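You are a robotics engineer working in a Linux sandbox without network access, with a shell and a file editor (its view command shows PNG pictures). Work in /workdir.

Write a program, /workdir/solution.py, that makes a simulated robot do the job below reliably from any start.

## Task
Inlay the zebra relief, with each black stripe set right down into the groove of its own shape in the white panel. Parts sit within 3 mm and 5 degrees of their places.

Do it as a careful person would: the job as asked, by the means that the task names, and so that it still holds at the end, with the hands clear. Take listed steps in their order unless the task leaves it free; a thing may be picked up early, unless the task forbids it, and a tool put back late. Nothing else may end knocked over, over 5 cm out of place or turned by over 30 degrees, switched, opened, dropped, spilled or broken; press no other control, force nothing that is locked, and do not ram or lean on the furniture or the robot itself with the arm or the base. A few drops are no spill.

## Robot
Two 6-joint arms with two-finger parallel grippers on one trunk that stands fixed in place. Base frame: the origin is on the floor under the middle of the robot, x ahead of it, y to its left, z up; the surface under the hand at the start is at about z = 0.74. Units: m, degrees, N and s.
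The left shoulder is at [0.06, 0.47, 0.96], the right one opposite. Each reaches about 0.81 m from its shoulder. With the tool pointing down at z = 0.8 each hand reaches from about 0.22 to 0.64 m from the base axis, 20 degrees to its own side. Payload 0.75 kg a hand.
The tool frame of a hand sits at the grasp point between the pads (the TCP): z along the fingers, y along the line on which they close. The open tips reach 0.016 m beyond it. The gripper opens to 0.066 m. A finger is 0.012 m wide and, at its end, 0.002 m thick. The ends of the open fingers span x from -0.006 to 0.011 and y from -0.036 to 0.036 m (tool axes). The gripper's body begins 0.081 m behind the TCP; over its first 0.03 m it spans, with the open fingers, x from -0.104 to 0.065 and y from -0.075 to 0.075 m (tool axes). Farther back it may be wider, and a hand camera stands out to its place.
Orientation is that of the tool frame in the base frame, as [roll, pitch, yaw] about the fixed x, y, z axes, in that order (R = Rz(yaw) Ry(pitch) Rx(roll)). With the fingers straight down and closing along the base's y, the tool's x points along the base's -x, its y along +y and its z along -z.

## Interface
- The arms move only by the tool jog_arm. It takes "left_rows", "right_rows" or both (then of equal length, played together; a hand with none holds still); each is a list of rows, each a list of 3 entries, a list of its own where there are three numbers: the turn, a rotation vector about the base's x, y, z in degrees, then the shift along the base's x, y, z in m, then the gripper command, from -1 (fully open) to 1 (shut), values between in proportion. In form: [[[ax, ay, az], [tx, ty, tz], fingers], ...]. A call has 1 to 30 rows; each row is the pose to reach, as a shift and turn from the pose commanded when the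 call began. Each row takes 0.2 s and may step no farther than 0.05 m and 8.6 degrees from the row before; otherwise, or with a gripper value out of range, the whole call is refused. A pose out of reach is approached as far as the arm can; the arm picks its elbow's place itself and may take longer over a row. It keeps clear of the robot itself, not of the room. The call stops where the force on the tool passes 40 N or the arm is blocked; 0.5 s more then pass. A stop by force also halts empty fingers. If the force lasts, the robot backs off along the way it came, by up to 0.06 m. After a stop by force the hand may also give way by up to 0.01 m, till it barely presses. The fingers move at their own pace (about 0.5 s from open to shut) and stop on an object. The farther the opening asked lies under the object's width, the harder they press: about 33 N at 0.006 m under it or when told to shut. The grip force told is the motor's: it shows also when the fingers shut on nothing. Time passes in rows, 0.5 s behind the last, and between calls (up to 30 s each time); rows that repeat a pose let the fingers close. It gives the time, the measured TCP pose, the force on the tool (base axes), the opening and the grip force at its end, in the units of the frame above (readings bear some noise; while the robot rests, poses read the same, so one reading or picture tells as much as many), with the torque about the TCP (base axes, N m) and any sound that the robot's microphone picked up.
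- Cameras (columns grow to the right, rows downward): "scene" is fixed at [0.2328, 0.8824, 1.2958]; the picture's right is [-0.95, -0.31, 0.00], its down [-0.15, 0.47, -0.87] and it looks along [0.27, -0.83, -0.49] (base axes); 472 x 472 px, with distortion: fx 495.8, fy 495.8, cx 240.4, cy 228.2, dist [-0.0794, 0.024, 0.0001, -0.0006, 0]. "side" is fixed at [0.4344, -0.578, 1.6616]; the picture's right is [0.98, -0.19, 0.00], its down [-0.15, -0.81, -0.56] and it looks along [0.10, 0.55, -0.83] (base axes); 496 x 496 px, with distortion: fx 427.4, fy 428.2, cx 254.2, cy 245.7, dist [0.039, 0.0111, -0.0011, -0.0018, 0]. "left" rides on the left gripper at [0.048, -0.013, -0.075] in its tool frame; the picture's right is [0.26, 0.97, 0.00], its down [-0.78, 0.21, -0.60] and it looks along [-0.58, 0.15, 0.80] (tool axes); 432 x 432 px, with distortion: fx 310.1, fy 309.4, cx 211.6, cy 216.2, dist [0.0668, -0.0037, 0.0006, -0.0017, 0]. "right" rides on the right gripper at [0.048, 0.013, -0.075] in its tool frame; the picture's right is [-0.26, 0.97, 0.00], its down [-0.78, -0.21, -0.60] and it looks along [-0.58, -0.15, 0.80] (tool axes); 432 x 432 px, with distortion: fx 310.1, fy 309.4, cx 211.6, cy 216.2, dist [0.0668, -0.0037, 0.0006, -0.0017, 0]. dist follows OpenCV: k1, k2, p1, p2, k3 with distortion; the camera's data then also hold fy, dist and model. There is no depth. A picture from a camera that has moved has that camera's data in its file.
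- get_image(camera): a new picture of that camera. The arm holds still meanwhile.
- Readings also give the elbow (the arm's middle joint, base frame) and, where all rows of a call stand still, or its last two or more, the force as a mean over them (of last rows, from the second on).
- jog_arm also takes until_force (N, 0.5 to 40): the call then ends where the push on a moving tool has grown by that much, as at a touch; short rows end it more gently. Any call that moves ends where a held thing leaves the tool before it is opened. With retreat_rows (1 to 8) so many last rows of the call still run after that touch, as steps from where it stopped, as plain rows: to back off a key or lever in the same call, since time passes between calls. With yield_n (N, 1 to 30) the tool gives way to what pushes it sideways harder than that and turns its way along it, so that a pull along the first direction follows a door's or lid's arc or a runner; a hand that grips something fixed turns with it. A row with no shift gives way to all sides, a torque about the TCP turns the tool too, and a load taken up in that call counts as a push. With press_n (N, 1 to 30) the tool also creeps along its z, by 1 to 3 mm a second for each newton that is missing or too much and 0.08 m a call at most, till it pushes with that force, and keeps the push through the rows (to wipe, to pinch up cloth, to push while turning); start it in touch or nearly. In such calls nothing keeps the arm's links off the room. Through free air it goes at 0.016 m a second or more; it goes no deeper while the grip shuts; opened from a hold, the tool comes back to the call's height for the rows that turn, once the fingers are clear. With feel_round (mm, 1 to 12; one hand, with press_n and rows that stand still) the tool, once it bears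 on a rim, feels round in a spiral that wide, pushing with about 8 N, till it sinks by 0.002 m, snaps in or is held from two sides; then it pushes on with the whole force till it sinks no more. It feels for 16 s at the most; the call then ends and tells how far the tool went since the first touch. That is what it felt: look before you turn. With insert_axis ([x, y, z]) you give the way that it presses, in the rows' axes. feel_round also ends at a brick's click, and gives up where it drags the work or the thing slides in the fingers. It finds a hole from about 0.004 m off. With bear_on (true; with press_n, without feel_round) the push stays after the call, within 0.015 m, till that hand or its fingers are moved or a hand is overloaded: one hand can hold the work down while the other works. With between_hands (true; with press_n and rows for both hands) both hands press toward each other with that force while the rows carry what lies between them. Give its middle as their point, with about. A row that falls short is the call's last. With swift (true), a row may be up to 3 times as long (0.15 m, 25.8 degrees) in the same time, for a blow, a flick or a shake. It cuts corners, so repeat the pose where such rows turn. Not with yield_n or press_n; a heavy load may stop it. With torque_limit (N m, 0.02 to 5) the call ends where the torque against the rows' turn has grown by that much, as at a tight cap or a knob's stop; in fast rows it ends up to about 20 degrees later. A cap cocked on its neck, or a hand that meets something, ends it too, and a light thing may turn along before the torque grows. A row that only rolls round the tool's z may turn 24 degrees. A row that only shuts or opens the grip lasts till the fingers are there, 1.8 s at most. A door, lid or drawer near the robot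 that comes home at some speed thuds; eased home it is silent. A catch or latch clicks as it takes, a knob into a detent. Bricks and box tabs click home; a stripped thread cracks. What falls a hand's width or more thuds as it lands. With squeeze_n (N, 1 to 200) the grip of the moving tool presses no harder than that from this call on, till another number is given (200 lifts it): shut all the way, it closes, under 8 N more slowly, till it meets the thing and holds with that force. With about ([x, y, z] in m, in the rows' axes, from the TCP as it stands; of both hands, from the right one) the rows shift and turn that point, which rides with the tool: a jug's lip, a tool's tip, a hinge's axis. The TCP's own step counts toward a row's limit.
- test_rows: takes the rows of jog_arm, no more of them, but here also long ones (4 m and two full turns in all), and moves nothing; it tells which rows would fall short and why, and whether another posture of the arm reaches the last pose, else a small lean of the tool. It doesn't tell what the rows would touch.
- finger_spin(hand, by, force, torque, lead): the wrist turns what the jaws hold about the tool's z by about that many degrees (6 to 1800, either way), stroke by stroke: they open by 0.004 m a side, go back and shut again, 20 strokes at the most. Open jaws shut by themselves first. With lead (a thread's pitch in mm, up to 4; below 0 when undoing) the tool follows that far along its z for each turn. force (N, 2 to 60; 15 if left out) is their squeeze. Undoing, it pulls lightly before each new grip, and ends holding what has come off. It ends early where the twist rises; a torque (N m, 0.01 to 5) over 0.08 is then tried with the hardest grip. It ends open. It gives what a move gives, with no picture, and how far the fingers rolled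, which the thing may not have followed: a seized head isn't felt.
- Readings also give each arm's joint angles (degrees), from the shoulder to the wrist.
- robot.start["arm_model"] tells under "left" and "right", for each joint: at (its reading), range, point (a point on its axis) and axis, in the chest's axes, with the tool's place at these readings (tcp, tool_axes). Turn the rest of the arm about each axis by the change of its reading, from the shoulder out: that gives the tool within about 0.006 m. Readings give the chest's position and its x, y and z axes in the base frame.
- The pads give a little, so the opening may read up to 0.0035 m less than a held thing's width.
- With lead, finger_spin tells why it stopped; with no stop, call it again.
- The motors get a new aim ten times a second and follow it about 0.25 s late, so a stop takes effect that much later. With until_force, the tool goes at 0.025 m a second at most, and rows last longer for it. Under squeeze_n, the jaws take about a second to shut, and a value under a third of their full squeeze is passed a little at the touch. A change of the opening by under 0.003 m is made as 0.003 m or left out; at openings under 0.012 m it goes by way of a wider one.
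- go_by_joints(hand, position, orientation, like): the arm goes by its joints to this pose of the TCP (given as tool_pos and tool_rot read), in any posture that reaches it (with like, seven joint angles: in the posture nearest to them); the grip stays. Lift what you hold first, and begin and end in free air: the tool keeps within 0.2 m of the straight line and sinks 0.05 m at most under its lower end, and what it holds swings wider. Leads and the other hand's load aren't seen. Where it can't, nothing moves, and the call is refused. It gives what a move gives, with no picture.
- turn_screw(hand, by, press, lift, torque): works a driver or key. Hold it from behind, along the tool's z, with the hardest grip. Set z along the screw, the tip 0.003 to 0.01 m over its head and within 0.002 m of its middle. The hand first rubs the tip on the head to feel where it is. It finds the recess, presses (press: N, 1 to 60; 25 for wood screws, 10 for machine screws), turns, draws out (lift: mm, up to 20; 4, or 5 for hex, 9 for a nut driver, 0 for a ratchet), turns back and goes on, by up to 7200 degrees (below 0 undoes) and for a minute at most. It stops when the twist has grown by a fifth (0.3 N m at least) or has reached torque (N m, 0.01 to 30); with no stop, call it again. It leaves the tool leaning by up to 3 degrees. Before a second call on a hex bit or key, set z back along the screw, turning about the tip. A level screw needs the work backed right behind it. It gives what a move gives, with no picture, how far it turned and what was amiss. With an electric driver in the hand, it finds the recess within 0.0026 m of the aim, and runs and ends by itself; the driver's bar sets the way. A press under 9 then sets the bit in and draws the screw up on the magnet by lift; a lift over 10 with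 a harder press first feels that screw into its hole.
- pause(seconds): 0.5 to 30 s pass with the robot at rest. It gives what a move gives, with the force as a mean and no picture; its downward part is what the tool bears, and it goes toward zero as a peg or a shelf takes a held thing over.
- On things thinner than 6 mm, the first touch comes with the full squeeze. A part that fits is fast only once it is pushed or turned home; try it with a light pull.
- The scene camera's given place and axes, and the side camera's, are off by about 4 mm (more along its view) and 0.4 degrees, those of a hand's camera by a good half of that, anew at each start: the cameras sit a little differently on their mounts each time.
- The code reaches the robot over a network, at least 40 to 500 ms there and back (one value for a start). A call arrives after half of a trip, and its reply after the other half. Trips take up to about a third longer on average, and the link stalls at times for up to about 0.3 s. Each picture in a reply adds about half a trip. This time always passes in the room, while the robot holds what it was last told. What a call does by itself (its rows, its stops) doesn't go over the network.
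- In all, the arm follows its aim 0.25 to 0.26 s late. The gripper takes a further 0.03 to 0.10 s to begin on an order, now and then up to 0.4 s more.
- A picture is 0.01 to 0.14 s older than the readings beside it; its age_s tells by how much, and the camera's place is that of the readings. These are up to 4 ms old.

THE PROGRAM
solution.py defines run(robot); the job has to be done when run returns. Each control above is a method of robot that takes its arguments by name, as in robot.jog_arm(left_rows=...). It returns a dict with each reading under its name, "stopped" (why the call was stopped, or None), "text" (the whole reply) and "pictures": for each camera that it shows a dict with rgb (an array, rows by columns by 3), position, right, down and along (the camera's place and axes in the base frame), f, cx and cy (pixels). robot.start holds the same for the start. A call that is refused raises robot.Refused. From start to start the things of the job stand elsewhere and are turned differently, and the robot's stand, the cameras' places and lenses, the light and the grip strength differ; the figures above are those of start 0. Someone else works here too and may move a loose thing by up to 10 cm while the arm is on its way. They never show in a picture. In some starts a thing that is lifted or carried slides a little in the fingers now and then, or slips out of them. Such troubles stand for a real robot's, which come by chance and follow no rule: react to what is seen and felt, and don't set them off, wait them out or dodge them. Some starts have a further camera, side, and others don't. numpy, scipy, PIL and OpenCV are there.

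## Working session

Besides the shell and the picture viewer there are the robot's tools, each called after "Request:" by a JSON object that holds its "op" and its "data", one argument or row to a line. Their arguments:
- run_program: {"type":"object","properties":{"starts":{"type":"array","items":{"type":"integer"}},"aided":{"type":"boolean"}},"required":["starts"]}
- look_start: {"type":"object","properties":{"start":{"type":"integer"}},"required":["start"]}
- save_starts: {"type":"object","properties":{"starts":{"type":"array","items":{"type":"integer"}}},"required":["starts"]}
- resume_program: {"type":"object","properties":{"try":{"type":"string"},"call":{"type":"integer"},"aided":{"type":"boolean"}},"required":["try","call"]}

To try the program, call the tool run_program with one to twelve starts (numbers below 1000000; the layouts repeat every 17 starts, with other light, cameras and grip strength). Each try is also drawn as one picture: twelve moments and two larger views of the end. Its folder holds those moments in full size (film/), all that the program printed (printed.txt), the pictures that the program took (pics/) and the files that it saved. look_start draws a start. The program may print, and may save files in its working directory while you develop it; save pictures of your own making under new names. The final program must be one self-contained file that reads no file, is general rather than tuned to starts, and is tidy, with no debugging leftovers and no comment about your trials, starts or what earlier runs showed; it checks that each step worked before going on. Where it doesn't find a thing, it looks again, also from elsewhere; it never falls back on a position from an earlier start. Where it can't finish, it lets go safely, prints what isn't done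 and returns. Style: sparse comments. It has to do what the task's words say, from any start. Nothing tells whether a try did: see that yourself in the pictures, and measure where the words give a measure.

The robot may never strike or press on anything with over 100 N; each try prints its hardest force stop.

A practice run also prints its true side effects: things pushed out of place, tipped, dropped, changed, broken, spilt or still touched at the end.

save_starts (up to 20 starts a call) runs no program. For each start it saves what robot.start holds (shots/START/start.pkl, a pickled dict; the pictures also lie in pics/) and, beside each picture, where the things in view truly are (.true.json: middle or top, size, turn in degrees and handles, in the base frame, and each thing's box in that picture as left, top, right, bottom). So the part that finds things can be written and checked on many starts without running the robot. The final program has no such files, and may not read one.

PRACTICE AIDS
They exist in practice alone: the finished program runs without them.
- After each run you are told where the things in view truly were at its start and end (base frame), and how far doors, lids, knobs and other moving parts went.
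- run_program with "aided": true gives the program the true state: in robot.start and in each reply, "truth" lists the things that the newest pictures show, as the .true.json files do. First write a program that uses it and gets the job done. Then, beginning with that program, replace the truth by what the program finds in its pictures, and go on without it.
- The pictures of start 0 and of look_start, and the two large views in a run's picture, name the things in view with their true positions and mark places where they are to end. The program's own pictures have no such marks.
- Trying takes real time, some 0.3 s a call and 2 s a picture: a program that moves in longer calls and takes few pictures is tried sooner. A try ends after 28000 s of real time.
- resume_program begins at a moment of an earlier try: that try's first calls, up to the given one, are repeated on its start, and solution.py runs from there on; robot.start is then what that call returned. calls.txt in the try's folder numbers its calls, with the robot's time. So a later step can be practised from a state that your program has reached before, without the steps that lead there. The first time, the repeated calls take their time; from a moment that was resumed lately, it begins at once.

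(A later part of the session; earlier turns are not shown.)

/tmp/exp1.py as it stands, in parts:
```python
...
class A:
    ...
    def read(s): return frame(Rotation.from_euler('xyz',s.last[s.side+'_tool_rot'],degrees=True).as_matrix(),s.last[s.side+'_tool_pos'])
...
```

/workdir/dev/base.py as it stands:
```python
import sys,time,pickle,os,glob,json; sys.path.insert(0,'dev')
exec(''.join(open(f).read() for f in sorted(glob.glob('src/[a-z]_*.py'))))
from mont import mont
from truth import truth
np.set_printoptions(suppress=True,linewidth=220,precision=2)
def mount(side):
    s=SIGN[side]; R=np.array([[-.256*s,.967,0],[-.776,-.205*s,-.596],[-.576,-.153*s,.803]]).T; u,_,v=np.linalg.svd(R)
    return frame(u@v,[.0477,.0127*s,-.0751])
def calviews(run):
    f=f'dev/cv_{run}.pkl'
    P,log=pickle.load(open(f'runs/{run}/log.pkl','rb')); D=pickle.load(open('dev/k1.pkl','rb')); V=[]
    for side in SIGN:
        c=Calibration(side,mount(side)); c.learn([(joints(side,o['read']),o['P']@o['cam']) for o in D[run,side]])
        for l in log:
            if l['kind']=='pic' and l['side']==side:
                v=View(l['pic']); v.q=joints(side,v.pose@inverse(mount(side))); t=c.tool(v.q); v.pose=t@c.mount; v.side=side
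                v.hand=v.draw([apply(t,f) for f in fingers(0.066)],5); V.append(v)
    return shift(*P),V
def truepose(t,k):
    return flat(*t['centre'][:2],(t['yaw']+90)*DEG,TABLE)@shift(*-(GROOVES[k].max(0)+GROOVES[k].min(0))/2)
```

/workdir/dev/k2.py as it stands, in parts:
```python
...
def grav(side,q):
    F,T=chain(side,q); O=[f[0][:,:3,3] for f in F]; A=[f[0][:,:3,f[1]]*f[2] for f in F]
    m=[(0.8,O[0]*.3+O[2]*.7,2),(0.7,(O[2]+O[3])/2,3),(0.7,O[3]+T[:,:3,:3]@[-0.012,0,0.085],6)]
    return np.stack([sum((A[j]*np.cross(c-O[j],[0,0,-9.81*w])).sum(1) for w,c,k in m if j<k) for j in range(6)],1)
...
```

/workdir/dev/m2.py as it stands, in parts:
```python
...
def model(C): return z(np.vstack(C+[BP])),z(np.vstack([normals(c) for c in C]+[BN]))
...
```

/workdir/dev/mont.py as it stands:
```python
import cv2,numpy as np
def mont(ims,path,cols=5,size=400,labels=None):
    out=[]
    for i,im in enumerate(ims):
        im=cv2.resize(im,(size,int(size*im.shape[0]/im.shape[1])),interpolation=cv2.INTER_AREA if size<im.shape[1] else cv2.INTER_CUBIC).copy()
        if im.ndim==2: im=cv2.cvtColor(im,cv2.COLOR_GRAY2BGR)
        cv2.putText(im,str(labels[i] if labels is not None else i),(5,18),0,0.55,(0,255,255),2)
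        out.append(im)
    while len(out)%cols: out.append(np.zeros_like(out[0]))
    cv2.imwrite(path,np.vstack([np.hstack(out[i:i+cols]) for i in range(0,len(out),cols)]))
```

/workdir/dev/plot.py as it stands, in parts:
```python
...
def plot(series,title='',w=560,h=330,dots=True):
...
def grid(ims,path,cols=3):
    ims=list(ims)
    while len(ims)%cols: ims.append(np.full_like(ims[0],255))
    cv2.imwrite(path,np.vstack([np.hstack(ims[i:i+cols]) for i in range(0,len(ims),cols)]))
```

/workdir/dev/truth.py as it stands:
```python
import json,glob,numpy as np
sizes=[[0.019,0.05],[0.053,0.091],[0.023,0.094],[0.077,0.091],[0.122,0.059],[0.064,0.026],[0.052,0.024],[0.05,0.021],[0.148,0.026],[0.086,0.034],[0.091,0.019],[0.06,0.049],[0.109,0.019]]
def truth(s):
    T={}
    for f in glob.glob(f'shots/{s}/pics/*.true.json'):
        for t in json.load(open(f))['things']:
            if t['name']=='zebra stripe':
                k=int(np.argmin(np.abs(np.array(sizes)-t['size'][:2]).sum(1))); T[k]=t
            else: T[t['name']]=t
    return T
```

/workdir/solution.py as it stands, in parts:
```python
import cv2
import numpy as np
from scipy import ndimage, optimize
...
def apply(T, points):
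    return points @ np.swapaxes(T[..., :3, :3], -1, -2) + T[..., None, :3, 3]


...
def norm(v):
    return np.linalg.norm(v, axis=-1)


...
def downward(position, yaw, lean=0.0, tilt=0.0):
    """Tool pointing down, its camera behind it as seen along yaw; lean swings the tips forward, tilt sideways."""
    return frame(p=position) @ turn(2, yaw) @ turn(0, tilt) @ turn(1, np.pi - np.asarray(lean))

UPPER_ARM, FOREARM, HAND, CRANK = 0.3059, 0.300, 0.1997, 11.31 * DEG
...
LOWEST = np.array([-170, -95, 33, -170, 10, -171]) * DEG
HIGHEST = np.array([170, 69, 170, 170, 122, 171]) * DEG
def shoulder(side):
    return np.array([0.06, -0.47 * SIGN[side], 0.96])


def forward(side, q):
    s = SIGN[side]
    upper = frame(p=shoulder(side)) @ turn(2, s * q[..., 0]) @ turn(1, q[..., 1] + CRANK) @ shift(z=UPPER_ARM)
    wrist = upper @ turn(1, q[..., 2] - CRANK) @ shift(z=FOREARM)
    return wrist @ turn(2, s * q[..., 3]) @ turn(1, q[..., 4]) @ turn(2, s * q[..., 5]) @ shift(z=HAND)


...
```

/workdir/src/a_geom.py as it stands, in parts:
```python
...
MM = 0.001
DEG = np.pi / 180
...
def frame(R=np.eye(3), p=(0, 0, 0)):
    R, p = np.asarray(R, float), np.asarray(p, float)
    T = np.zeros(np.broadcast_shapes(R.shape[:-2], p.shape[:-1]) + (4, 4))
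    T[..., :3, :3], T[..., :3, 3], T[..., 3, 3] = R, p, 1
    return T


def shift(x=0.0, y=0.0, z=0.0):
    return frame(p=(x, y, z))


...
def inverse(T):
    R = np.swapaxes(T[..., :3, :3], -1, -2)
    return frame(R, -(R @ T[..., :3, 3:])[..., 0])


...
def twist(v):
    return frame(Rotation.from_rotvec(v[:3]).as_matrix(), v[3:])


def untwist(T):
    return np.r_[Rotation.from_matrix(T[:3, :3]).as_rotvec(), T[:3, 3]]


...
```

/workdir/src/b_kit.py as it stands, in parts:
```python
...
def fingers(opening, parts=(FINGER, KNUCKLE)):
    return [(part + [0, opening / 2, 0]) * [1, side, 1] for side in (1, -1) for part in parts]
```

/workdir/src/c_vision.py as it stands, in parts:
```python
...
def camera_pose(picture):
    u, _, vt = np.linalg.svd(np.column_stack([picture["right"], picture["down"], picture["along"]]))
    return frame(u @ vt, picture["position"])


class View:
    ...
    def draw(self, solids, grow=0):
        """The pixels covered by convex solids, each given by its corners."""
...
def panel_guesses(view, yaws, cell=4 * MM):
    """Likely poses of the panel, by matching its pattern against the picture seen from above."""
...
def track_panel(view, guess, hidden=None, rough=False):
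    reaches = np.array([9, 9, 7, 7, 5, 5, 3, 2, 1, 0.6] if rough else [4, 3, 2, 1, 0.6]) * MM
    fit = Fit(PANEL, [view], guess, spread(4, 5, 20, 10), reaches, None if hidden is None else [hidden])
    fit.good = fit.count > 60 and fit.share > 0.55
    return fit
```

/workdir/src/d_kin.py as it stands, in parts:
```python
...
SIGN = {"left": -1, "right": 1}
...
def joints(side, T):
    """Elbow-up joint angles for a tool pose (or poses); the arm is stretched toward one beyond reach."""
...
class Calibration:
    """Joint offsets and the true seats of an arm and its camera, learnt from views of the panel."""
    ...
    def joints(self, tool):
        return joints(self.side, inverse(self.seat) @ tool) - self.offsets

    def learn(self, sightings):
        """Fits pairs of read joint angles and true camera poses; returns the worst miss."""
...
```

View /workdir/view/t.png

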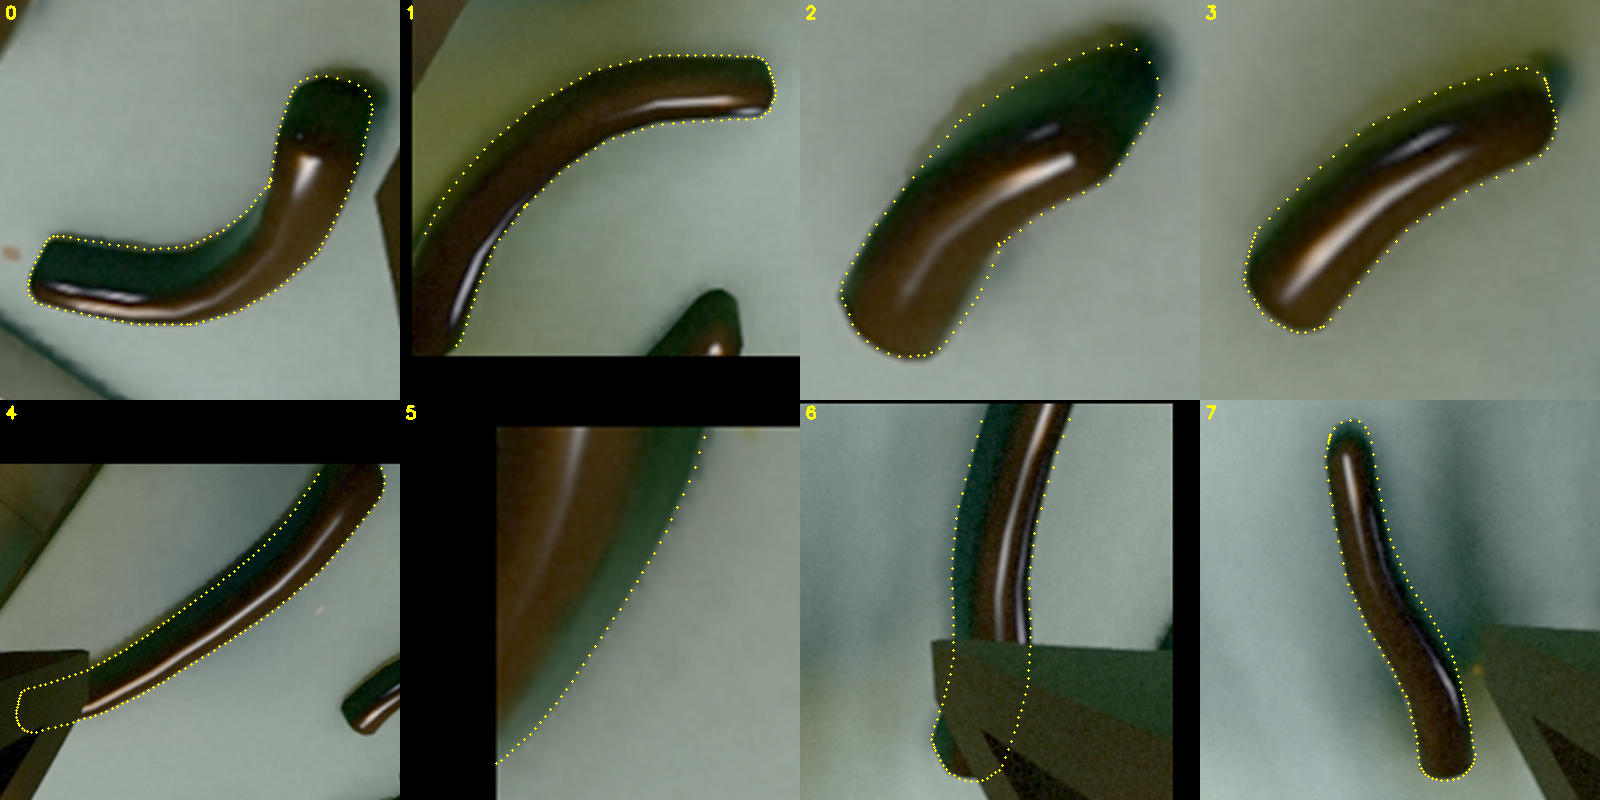

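```bash
cd /workdir; cat > dev/l1.py <<'E'
from base import *
from plot import *
from k2 import grav
ims=[]
for run in ('008_start7','008_start3'):
    P,log=pickle.load(open(f'runs/{run}/log.pkl','rb'))
    for side in SIGN:
        L=[l for l in log if l['kind']=='move' and l['side']==side]
        rd=np.array([frame(Rotation.from_euler('xyz',l['reply'][side+'_tool_rot'],degrees=True).as_matrix(),l['reply'][side+'_tool_pos']) for l in L])
        qr=joints(side,rd); qc=joints(side,np.array([l['cmd'] for l in L])); lag=(qc-qr)[1:]/DEG; d=np.diff(qc,axis=0)/DEG; g=grav(side,qr)[1:]
        print(run,side,'pos',[round(np.median(lag[d[:,j]>2,j]),2) for j in range(6)],'neg',[round(np.median(lag[d[:,j]<-2,j]),2) for j in range(6)],'sd',[round(np.std(lag[d[:,j]>2,j]),2) for j in range(6)])
        for j,x in ((1,g[:,1]),(2,g[:,2]),(1,d[:,1])):
            ims.append(plot([(np.sort(x[m]),lag[m,j][np.argsort(x[m])]) for m in (d[:,j]>0,d[:,j]<0)],f'{run} {side} j{j}',h=280))
grid(ims,'view/t.png')
for s in list(range(0,20)):
    st=pickle.load(open(f'shots/{s}/start.pkl','rb'))
    o=[]
    for side in SIGN:
        t=frame(Rotation.from_euler('xyz',st[side+'_tool_rot'],degrees=True).as_matrix(),st[side+'_tool_pos'])
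        p=st['pictures'][side]
        o.append(str((untwist(inverse(t)@camera_pose(p)@inverse(mount(side)))/([DEG]*3+[MM]*3)).round(1))+' f %.0f %s'%(p['f'],p['rgb'].shape[:2]))
    print(s,*o,st['left_tool_pos'],st['right_tool_pos'],st['chest position'])
E
python dev/l1.py
```

```text
008_start7 left pos [np.float64(0.38), np.float64(0.66), np.float64(0.24), np.float64(-0.48), np.float64(-0.47), np.float64(0.36)] neg [np.float64(0.11), np.float64(-1.14), np.float64(-0.41), np.float64(-1.04), np.float64(-0.6), np.float64(0.3)] sd [np.float64(0.28), np.float64(0.81), np.float64(0.63), np.float64(1.2), np.float64(1.3), np.float64(1.18)]
008_start7 right pos [np.float64(0.57), np.float64(0.18), np.float64(0.87), np.float64(-0.88), np.float64(-0.64), np.float64(0.62)] neg [np.float64(0.23), np.float64(-1.62), np.float64(0.01), np.float64(-1.27), np.float64(-1.79), np.float64(-0.02)] sd [np.float64(0.32), np.float64(1.04), np.float64(1.19), np.float64(0.89), np.float64(1.5), np.float64(0.7)]
008_start3 left pos [np.float64(0.45), np.float64(0.38), np.float64(0.6), np.float64(-0.65), np.float64(-0.71), np.float64(0.64)] neg [np.float64(0.13), np.float64(-1.56), np.float64(-0.22), np.float64(-0.91), np.float64(-0.86), np.float64(0.16)] sd [np.float64(0.24), np.float64(0.76), np.float64(0.59), np.float64(0.96), np.float64(1.17), np.float64(1.09)]
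008_start3 right pos [np.float64(0.54), np.float64(0.13), np.float64(1.24), np.float64(-0.82), np.float64(-0.58), np.float64(0.65)] neg [np.float64(0.29), np.float64(-1.53), np.float64(0.61), np.float64(-1.43), np.float64(-2.78), np.float64(-0.01)] sd [np.float64(0.31), np.float64(1.12), np.float64(1.15), np.float64(0.65), np.float64(1.93), np.float64(0.91)]
0 [0.1 0.  0.1 0.  0.4 0.1] f 310 (432, 432) [-0.  -0.   0.   0.1 -0.1 -0.3] f 310 (432, 432) [0.3704, 0.1941, 1.0274] [0.2819, -0.0695, 1.0656] [0.0002, -0.0001, 0.9601]
1 [-0.  -0.  -0.1  0.5  0.2  0.8] f 310 (432, 432) [-0.  -0.  -0.1 -0.3 -0.  -0.2] f 310 (432, 432) [0.417, 0.3973, 1.0411] [0.3527, -0.025, 0.9549] [-0.0001, -0.0, 0.9601]
2 [-0.  -0.  -0.1 -0.4 -0.5  0.1] f 310 (432, 432) [-0.   0.   0.  -0.2 -0.4 -0.8] f 310 (432, 432) [0.3747, 0.1862, 1.0054] [0.2845, -0.0554, 1.0681] [0.0, 0.0001, 0.9599]
3 [ 0.  -0.  -0.1 -0.2 -0.3 -0. ] f 310 (432, 432) [ 0.  -0.1  0.   0.1  0.1 -0.1] f 310 (432, 432) [0.3436, 0.2383, 1.0217] [0.352, -0.0337, 0.9958] [-0.0001, 0.0, 0.9598]
4 [ 0.  -0.1 -0.  -0.1 -0.2  0. ] f 310 (432, 432) [ 0.1 -0.1 -0.1  0.1 -0.1 -0.3] f 310 (432, 432) [0.3465, 0.35, 1.0609] [0.353, -0.0135, 0.9544] [0.0002, -0.0, 0.9601]
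5 [-0.   0.1  0.1  0.1  0.1  0.1] f 310 (432, 432) [-0.  -0.   0.   0.2  0.3 -0.1] f 310 (432, 432) [0.3548, 0.2215, 1.0522] [0.3488, -0.0583, 0.9882] [0.0001, 0.0001, 0.96]
6 [-0.  -0.  -0.  -0.2 -0.1  0.2] f 310 (432, 432) [ 0.  -0.  -0.   0.2 -0.2 -0.2] f 310 (432, 432) [0.3779, 0.2584, 1.0294] [0.3411, -0.0942, 1.0353] [-0.0001, -0.0002, 0.9602]
7 [-0.1  0.   0.   0.1  0.1  0.1] f 310 (432, 432) [ 0.   0.  -0.   0.2 -0.2 -0.2] f 310 (432, 432) [0.3788, 0.1781, 0.9901] [0.3465, -0.0717, 1.0083] [0.0, -0.0002, 0.96]
8 [ 0.1 -0.1  0.1  0.4 -0.1 -0.2] f 310 (432, 432) [ 0.1  0.   0.   0.6 -0.  -0.4] f 310 (432, 432) [0.4348, 0.2917, 1.0356] [0.3499, -0.0534, 0.9905] [0.0001, 0.0, 0.96]
9 [ 0.  -0.1 -0.1 -0.2  0.3 -0. ] f 310 (432, 432) [ 0.  -0.1 -0.  -0.   0.3 -0.3] f 310 (432, 432) [0.4037, 0.2766, 1.0496] [0.3365, -0.1098, 0.9987] [0.0, 0.0001, 0.96]
10 [ 0.1 -0.1  0.   0.  -0.3 -0. ] f 310 (432, 432) [ 0.1 -0.1  0.1 -0.1 -0.3 -0.3] f 310 (432, 432) [0.4302, 0.2464, 0.9849] [0.3286, -0.1319, 1.0155] [-0.0, -0.0001, 0.96]
11 [-0.1 -0.1 -0.   0.3 -0.2  0.1] f 310 (432, 432) [-0.1 -0.1 -0.   0.3  0.  -0.4] f 310 (432, 432) [0.4079, 0.3762, 1.0754] [0.2878, -0.0391, 1.0767] [-0.0, 0.0001, 0.96]
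12 [-0.  -0.1  0.1  0.3 -0.  -0.1] f 310 (432, 432) [ 0.  -0.1  0.1  0.  -0.1 -0.4] f 310 (432, 432) [0.3942, 0.2449, 1.0512] [0.3449, -0.0782, 1.0292] [0.0, -0.0, 0.9598]
13 [-0.  -0.  -0.   0.2  0.3  0.1] f 310 (432, 432) [-0.   0.   0.   0.7  0.5  0.2] f 310 (432, 432) [0.3712, 0.2814, 1.0842] [0.2865, -0.0446, 1.0571] [0.0, 0.0001, 0.96]
14 [-0.  -0.1  0.  -0.5 -0.3  0.1] f 310 (432, 432) [-0.  -0.1 -0.  -0.3 -0.6 -0.4] f 310 (432, 432) [0.3184, 0.1543, 1.0371] [0.2827, -0.0639, 1.0695] [-0.0, -0.0001, 0.9599]
15 [ 0.1 -0.1 -0.  -0.3  0.2  0. ] f 310 (432, 432) [ 0.1  0.  -0.  -0.5  0.1  0.1] f 310 (432, 432) [0.3929, 0.2605, 1.0338] [0.3529, -0.02, 0.9551] [-0.0001, -0.0001, 0.9598]
16 [-0.  -0.  -0.   0.1  0.2  0. ] f 310 (432, 432) [ 0.   0.   0.1  0.1  0.1 -0.4] f 310 (432, 432) [0.3457, 0.2353, 0.9985] [0.3424, -0.0901, 1.0355] [-0.0, -0.0001, 0.9598]
17 [-0.1  0.  -0.1  0.3  0.5  0.2] f 310 (432, 432) [ 0.   0.1 -0.   0.2  0.4 -0.7] f 310 (432, 432) [0.3558, 0.22, 1.0675] [0.3469, -0.0704, 1.0161] [-0.0002, -0.0001, 0.9601]
18 [ 0.  -0.1  0.  -0.6  0.2 -0. ] f 310 (432, 432) [-0.1 -0.1  0.1 -0.3 -0.1 -0.6] f 310 (432, 432) [0.382, 0.298, 1.0713] [0.3442, -0.0834, 0.9932] [-0.0001, -0.0, 0.9599]
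19 [ 0.   0.  -0.   0.4 -0.1 -0.2] f 310 (432, 432) [ 0.1  0.  -0.   0.5 -0.1 -0.3] f 310 (432, 432) [0.363, 0.2086, 0.9995] [0.3432, -0.0864, 1.0024] [-0.0, -0.0001, 0.96]
```

View /workdir/view/t.png

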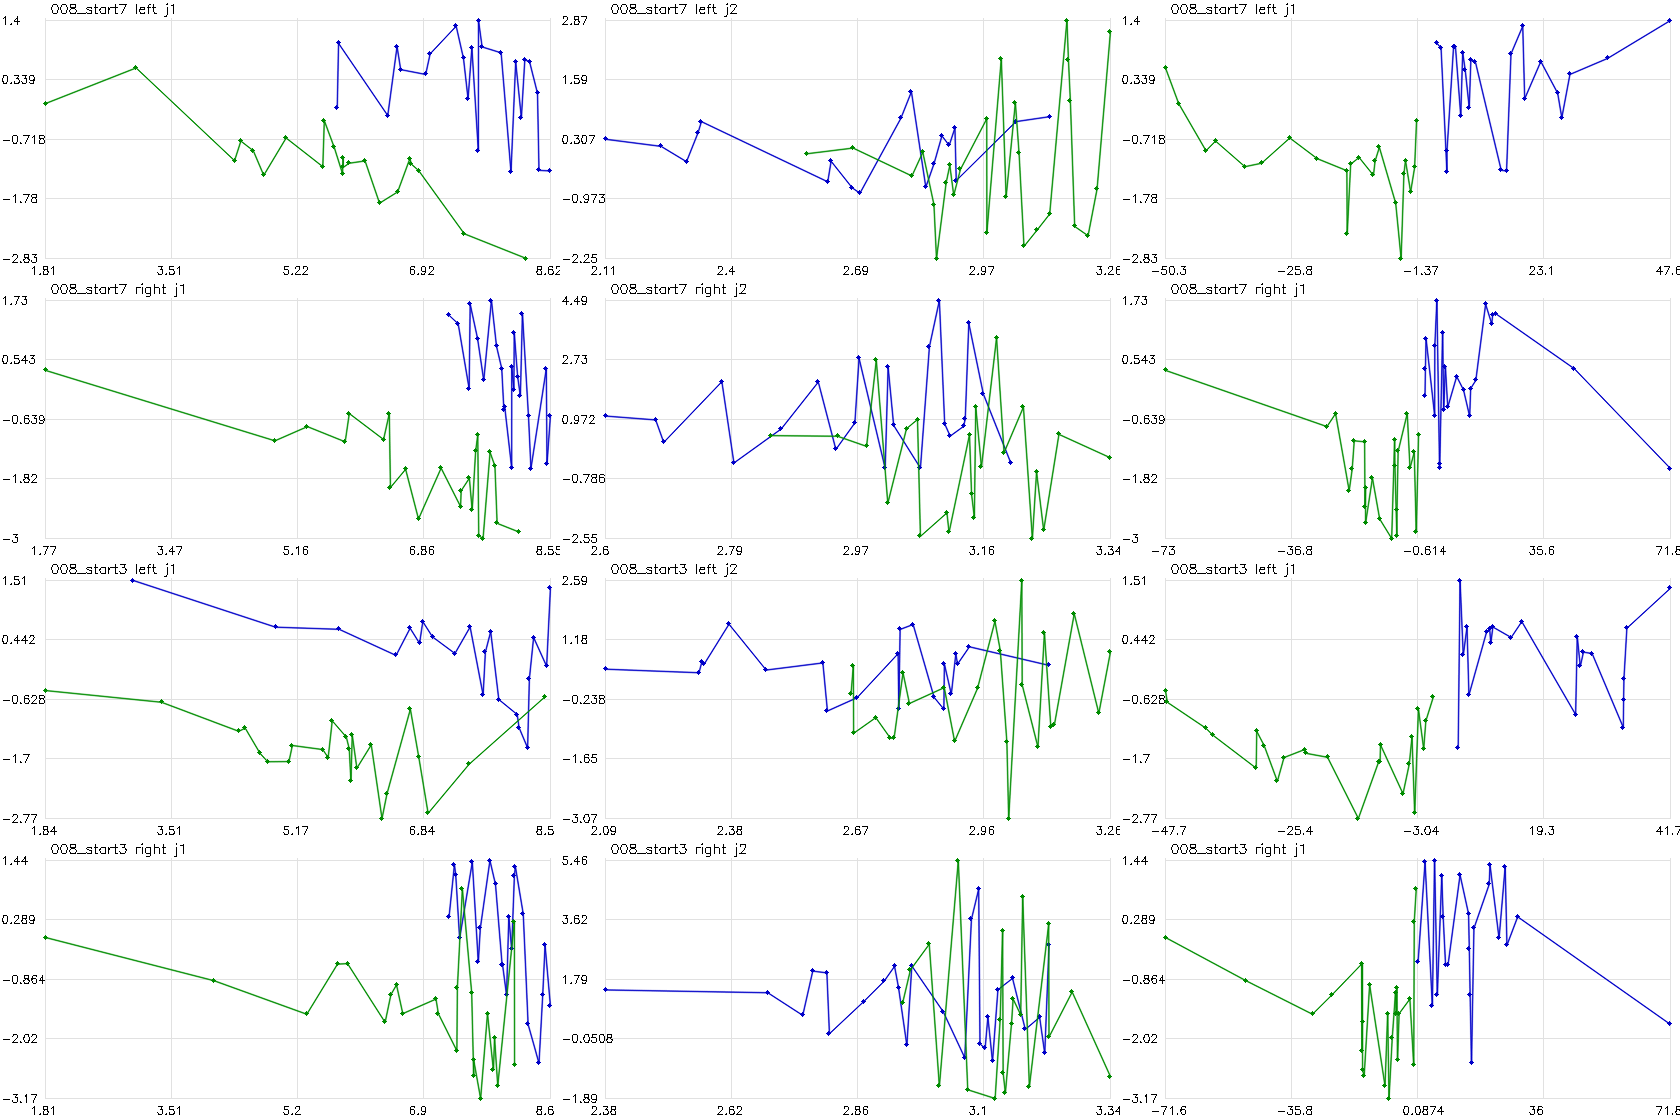

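```bash
cd /workdir; cat > dev/l2.py <<'E'
from base import *
from plot import *
from k2 import grav
ims=[]
for run in ('008_start7','008_start3'):
    P,log=pickle.load(open(f'runs/{run}/log.pkl','rb'))
    st=pickle.load(open(f'shots/{run[-1]}/start.pkl','rb'))
    for side in SIGN:
        L=[l for l in log if l['kind']=='move' and l['side']==side]
        rd=np.array([frame(Rotation.from_euler('xyz',l['reply'][side+'_tool_rot'],degrees=True).as_matrix(),l['reply'][side+'_tool_pos']) for l in L])
        C=np.array([l['cmd'] for l in L]); qr=joints(side,rd); g=grav(side,qr)[1:]
        def lagf(x):
            c=shift(*x[3:6]*MM)@C@twist(np.r_[x[:3]*DEG,0,0,0]); qc=joints(side,c); return (qc-qr)[1:]/DEG,np.diff(qc,axis=0)/DEG
        def res(x):
            lag,d=lagf(x); return (lag-x[6:12]*np.sign(d)-x[12:18]*g)[np.abs(d)>3]
        s=optimize.least_squares(lambda x:np.r_[res(x)/.2,x/5],np.zeros(18),loss='soft_l1'); x=s.x
        lag,d=lagf(x); r=lag-x[6:12]*np.sign(d)-x[12:18]*g
        print(run,side,st[side+'_tool_rot'],x[:6],'band',x[6:12],'sag',x[12:],'sd',r.std(0))
        for j,xx in ((1,g[:,1]),(2,qr[1:,2]/DEG),(4,d[:,4])):
            ims.append(plot([(np.sort(xx[m]),lag[m,j][np.argsort(xx[m])]) for m in (d[:,j]>0,d[:,j]<0)],f'{run} {side} j{j}',h=280))
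grid(ims,'view/t.png')
E
python dev/l2.py
```

```text
Traceback (most recent call last):
  File "/workdir/dev/l2.py", line 16, in <module>
    s=optimize.least_squares(lambda x:np.r_[res(x)/.2,x/5],np.zeros(18),loss='soft_l1'); x=s.x
ValueError: could not broadcast input array from shape (247,) into shape (250,)
```

View /workdir/view/t.png

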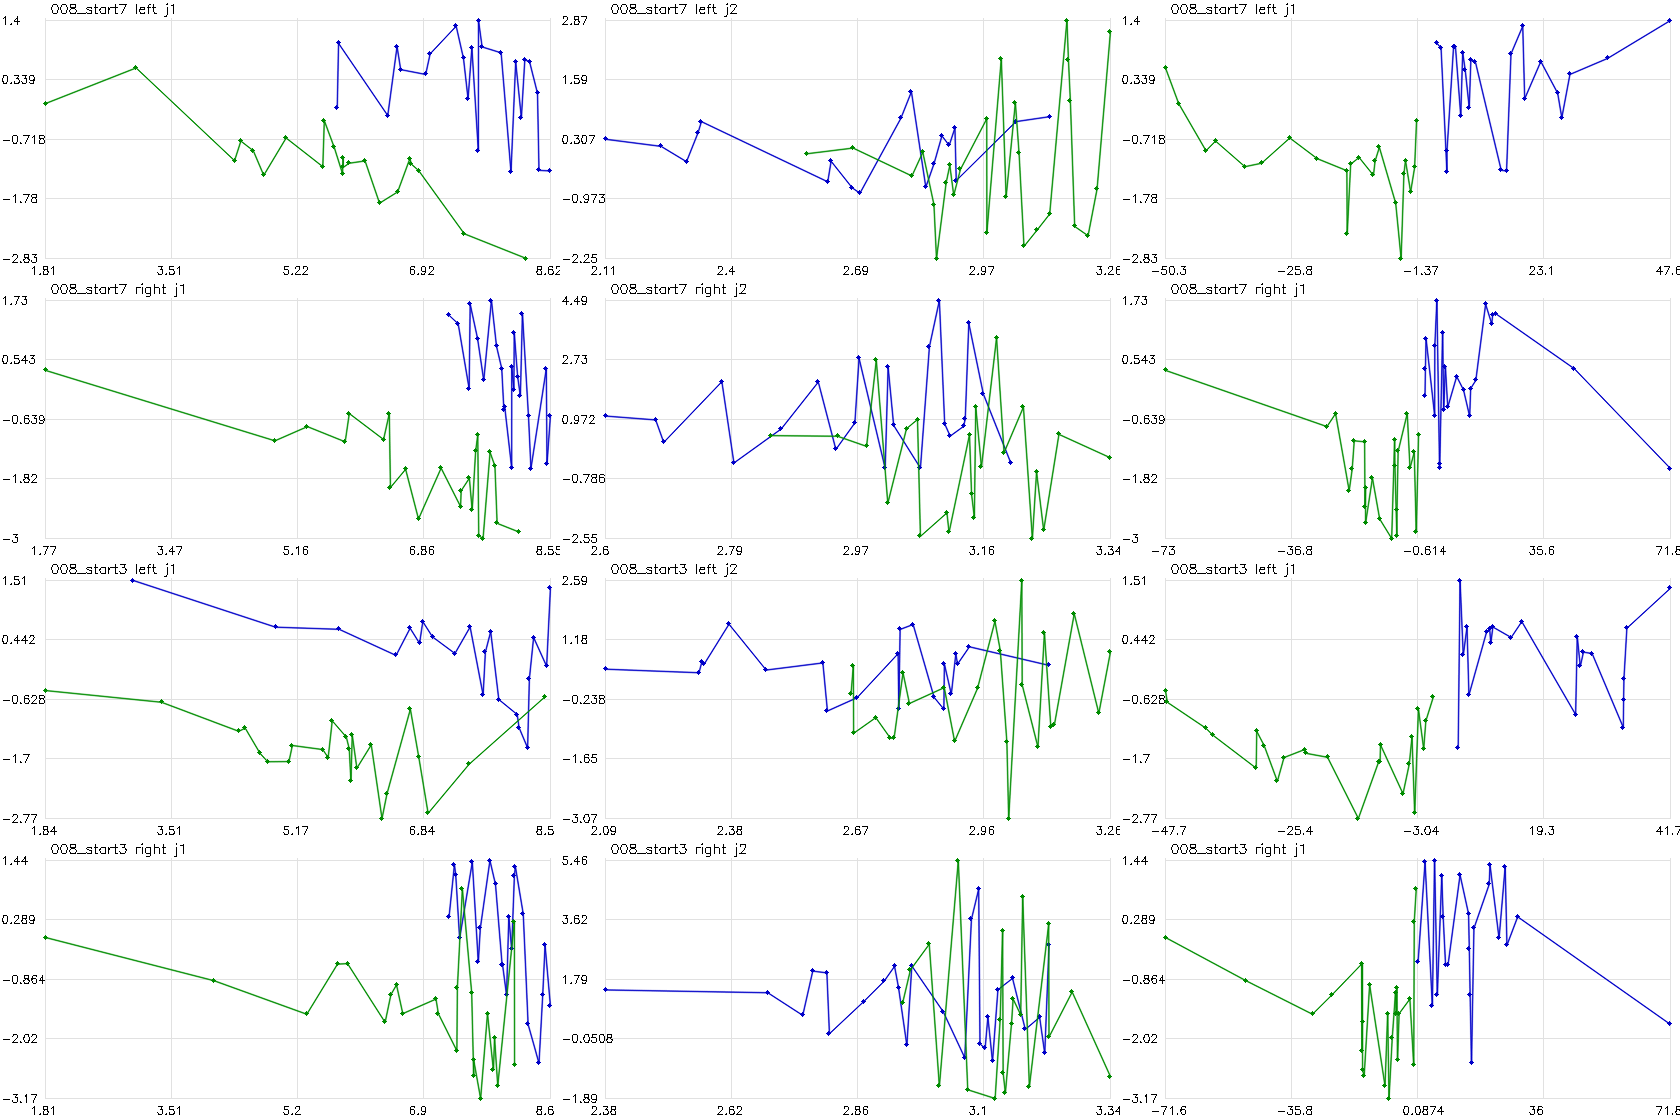

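```bash
cd /workdir; sed -i 's/return (lag-x\[6:12\]\*np.sign(d)-x\[12:18\]\*g)\[np.abs(d)>3\]/return (lag-x[6:12]*np.sign(d)-x[12:18]*g)[np.abs(lagf(x*0)[1])>3]/' dev/l2.py
python - <<'E'
s=open('/workdir/dev/l2.py').read()
s=s[:s.index("        for j,xx in")]+'''        t=np.arange(len(L)); E=inverse(C)@rd; e=Rotation.from_matrix(E[:,:3,:3]).as_rotvec(degrees=True)
        ims.append(plot([(t,e[:,k]) for k in range(3)],'rot err tool',h=280))
        ims.append(plot([(t,(rd-C)[:,k,3]*1000) for k in range(3)],'pos err',h=280))
        ims.append(plot([(t[1:],r[:,k]) for k in range(6)],'resid',h=280))
grid(ims,'view/t.png')
'''
open('/workdir/dev/l2.py','w').write(s)
E
python dev/l2.py
```

```text
008_start7 left [179.7, -0.4, 180.0] [ 0.72 -0.9   0.05 -0.15 -0.37  8.83] band [0.15 1.08 0.38 0.22 0.36 0.19] sag [ 0.   -0.2  -0.12 -0.82  0.63  4.93] sd [0.18 0.33 0.59 0.18 0.35 0.28]
008_start7 right [-179.3, -0.4, -180.0] [-1.05 -0.88  0.07 -0.26 -0.93 11.9 ] band [0.2  1.23 0.59 0.19 0.44 0.27] sag [ 0.   -0.24 -0.05 -0.53  0.41  0.41] sd [0.15 0.37 0.73 0.18 0.43 0.28]
008_start3 left [179.7, -0.3, 179.9] [ 0.64 -0.74 -0.08  0.08 -0.08  6.48] band [0.17 1.15 0.46 0.17 0.25 0.24] sag [-0.   -0.21 -0.08 -0.93 -0.29  0.25] sd [0.1  0.44 0.24 0.21 0.23 0.24]
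008_start3 right [-179.2, -0.5, -179.8] [-1.28 -0.74  0.02 -0.25  0.32 12.25] band [0.12 1.17 0.45 0.16 0.23 0.17] sag [-0.   -0.2  -0.11 -0.64  0.04 -1.4 ] sd [0.08 0.46 0.27 0.16 0.22 0.17]
```

View /workdir/view/t.png

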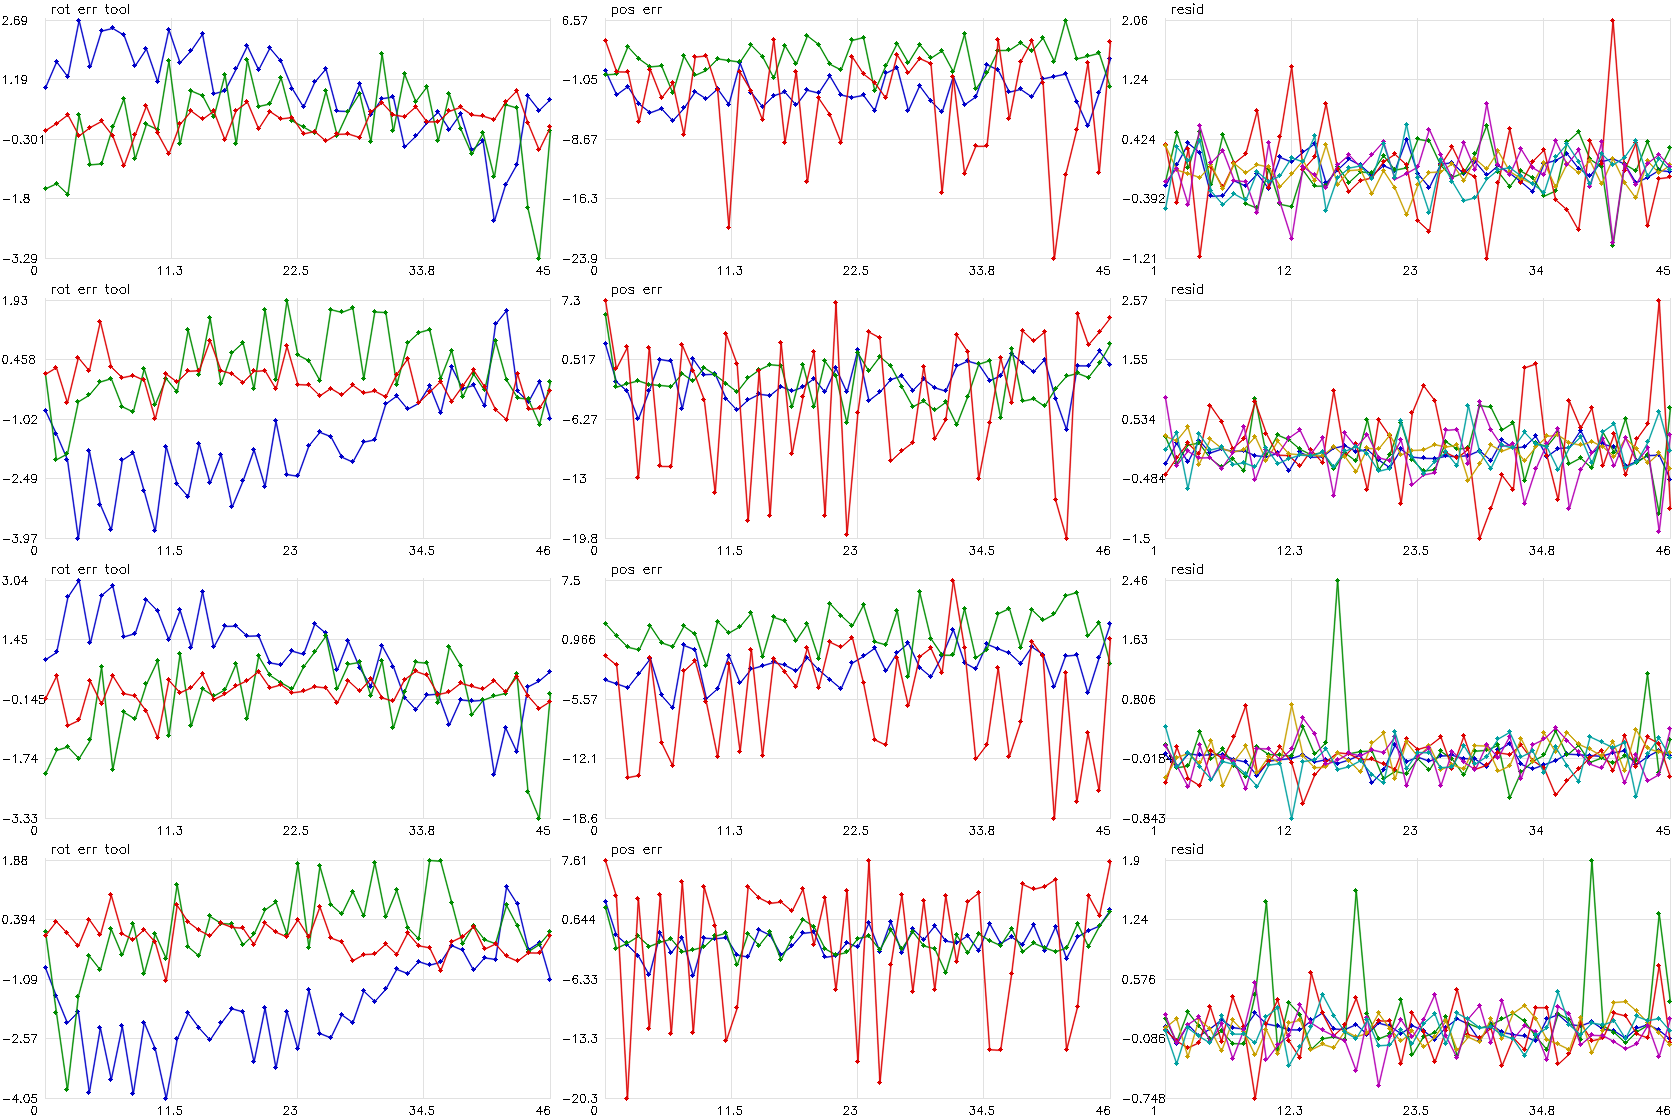

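```bash
cd /workdir; cat > src/e_arm.py <<'E'


class Trouble(Exception):
    """A step didn't work out."""


def sag(q):
    """How far the joints' aims must lie from where they are to rest, against gravity."""
    radius = UPPER_ARM * np.sin(q[..., 1] + CRANK) + FOREARM * np.sin(q[..., 1] + q[..., 2])
    return (radius[..., None] * [0, -2.9, 0, 0, 0, 0] + [0, 0, -0.27, 0, 0, 0]) * DEG


class Arm:
    """Moves to true tool poses, leading each joint by the lag that its friction causes."""
    LAG = np.array([0.14, 1.1, 0.4, 0.17, 0.25, 0.19]) * DEG

    def __init__(self, robot, side):
        self.robot, self.side = robot, side
        self.read(robot.start)
        mount = inverse(forward(side, self.q)) @ camera_pose(robot.start["pictures"][side])
        self.model = Calibration(side, mount)
        self.aim = self.q + sag(self.q)
        self.grip = -1.0

    def read(self, reply):
        rotation = Rotation.from_euler("xyz", reply[self.side + "_tool_rot"], degrees=True).as_matrix()
        self.q = joints(self.side, frame(rotation, reply[self.side + "_tool_pos"]))
        self.opening = reply[self.side + "_gripper_width"]
        self.reply = reply  #DBG

    @property
    def tool(self):
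        return self.model.tool(self.q)

    def reaches(self, tools):
        q = self.model.joints(tools)
        return ((q > LOWEST) & (q < HIGHEST)).all(-1)

    def look(self):
        view = View(self.robot.get_image(camera=self.side)["pictures"][self.side])
        view.q = joints(self.side, view.pose @ inverse(self.model.drawn_mount))
        view.opening = self.opening
        return self.place(view)

    def place(self, view):
        view.tool = self.model.tool(view.q)
        view.pose = view.tool @ self.model.mount
        view.hand = view.draw([apply(view.tool, part) for part in fingers(view.opening)], 8)
        return view

    def send(self, aims, touching=False):
        """Plays joint aims as rows; tells whether all of them were played."""
        steps = []
        for a, b in zip([self.aim, *aims], aims):
            change = untwist(inverse(forward(self.side, a)) @ forward(self.side, b))
            count = int(max(norm(change[:3]) / (8 * DEG), norm(change[3:]) / (45 * MM))) + 1
            steps += list(np.linspace(a, b, count + 1)[1:])
        for first in range(0, len(steps), 30):
            batch, origin, before = steps[first:first + 30], forward(self.side, self.aim), self.q
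            rows = [[Rotation.from_matrix(T[:3, :3] @ origin[:3, :3].T).as_rotvec(degrees=True).tolist(),
                     (T - origin)[:3, 3].tolist(), self.grip] for T in forward(self.side, np.array(batch))]
            reply = self.robot.jog_arm(**{self.side + "_rows": rows})
            self.read(reply)
            rest = self.q + sag(self.q)
            if reply["stopped"] or "short" in reply["text"]:
                print('STOP', reply["stopped"], reply["text"][:300])  #DBG
                self.aim = rest
                return False
            self.aim = batch[-1]
            if not touching:
                lead = np.clip(self.aim - rest, -self.LAG, self.LAG)
                moved = (self.q - before) * np.sign(lead) > 0.15 * DEG
                self.aim = rest + np.where(moved & (np.abs(lead) > self.LAG / 2), self.LAG * np.sign(lead), lead)
        return True

    def aims_for(self, path):
        lead, aims = np.clip(self.aim - self.q - sag(self.q), -self.LAG, self.LAG), []
        for a, b in zip([self.q, *path], path):
            lead = np.clip(lead + self.LAG * (b - a) / (0.05 * DEG), -self.LAG, self.LAG)
            aims.append(b + sag(b) + lead)
        return aims

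    def line(self, target, step):
        """Joint angles that take the wrist straight to a target while the tool's height changes evenly."""
        start, goal = self.tool, self.model.joints(target)
        swing = np.abs(goal - self.q)[3:].sum()
        count = int(max(norm((target - start)[:3, 3]) / step, swing / (7 * DEG))) + 1
        share = np.arange(1, count + 1)[:, None] / count
        tools = self.model.tool(self.q + share * (goal - self.q))
        ends = [T[:3, 3] - HAND * T[:3, 2] for T in (start, target)]
        tools[:, :2, 3] = (ends[0] + share * (ends[1] - ends[0]) + HAND * tools[:, :3, 2])[:, :2]
        tools[:, 2, 3] = start[2, 3] + share[:, 0] * (target - start)[2, 3]
        path = self.model.joints(tools)
        path[:, 5] = np.clip(np.unwrap(np.r_[self.q[5], path[:, 5]])[1:], -174 * DEG, 174 * DEG)
        return path

    def go(self, target, step=30 * MM, touching=False):
        aims = self.aims_for(self.line(target, step))
        return self.send(aims + aims[-1:], touching)

    def set_opening(self, width):
        self.grip = float(np.clip(1 - width / (33 * MM), -1, 1))
        self.send([self.aim], touching=True)
E
cat > build.py <<'E'
import sys,glob
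mode=sys.argv[1]; extra=sys.argv[2:]
files=sorted(glob.glob('src/[a-z]_*.py'))
s=''.join(open(f).read() for f in files)
if mode=='final':
    s=''.join(l for l in s.splitlines(True) if '#DBG' not in l)
else:
    s=s.replace('import cv2\n','import cv2, pickle, time\nLOG=[]\nimport numpy as np\nnp.set_printoptions(suppress=True,linewidth=200,precision=2)\n',1)
    s+=''.join(open(f).read() for f in extra)
open('solution.py','w').write(s); compile(s,'solution.py','exec'); print(len(s.splitlines()),'lines')
E
cat > dev/x2.py <<'E'

def calibrate(arm,P):
    s=SIGN[arm.side]; S=[]; V=[]
    for r,az,z,yaw,lean,tilt in [(.33,50,.95,0,-15,0),(.47,40,.86,-60,-20,10),(.52,60,.84,50,-10,-12),(.52,30,.86,-110,-5,0),(.6,45,.82,0,25,0),(.55,50,.84,120,-15,12),(.55,45,.86,-165,-20,-10)]:
        p=shoulder(arm.side)+r*np.array([np.cos(az*DEG),s*np.sin(az*DEG),0]); p[2]=z
        T=downward(p,s*(az-yaw)*DEG,lean*DEG,s*tilt*DEG)
        if not arm.reaches(T): print('skip',arm.model.joints(T)/DEG); continue
        arm.go(T); v=arm.look()
        f=track_panel(v,P,rough=True)
        if not f.good: f=max((track_panel(v,g,rough=True) for g in panel_guesses(v,np.arange(-9,10,3)*DEG)),key=lambda f:f.count)
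        print(arm.side,f.count,round(f.share,2),untwist(inverse(P)@f.pose)/([DEG]*3+[MM]*3),'pos err',(arm.tool-T)[:3,3]/MM)
        if f.good:
            S.append((v.q,P@inverse(f.pose)@v.pose)); print('   ',arm.model.learn(S)/MM)
    print(arm.model.values/np.r_[[DEG]*9,[MM]*3,[DEG]*3,[MM]*3])
def err(arm,T): return np.r_[Rotation.from_matrix(arm.tool[:3,:3]@T[:3,:3].T).as_rotvec()/DEG,(arm.tool-T)[:3,3]/MM]
def run(robot):
    P=shift(*[t['centre'] for t in robot.start['truth'] if 'panel' in t['name']][0])@shift(z=.011)
    A={k:Arm(robot,k) for k in SIGN}; park=lambda k:downward([.28,-.42*SIGN[k],1.0],0)
    A['right'].go(park('right')); a=A['left']; calibrate(a,P)
    rng=np.random.default_rng(0); out=[]
    for trial in range(12):
        T=downward([rng.uniform(.38,.46),rng.uniform(.06,.2),.81],rng.uniform(-150,90)*DEG)
        mode=trial%3
        a.go(shift(z=.03)@T); a.go(shift(z=.008)@T,8*MM); print('trial',trial,'mode',mode,(a.q/DEG).round(),err(a,shift(z=.008)@T))
        for h in (5,3,2,2,2,2,2,0,-2,-4):
            G=shift(z=h*MM)@T; aims=a.aims_for([a.model.joints(G)])
            if mode==1: aims=[aims[0]-np.array([0,.6,0,0,0,0])*DEG*np.sign((aims[0]-a.q-sag(a.q))[1])]+aims
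            if mode==2: aims=[aims[0]+np.array([0,0,0,0,0,1.5])*DEG]+aims
            q0,a0=a.q,a.aim
            a.send(aims); e=err(a,G); out.append((trial,mode,h,e,q0,a0,aims[-1],a.q,a.reply)); print('   ',h,e,(a.q-a.model.joints(G))/DEG)
    pickle.dump(out,open('log.pkl','wb'))
E
python build.py dbg dev/x2.py
```

```text
564 lines
```

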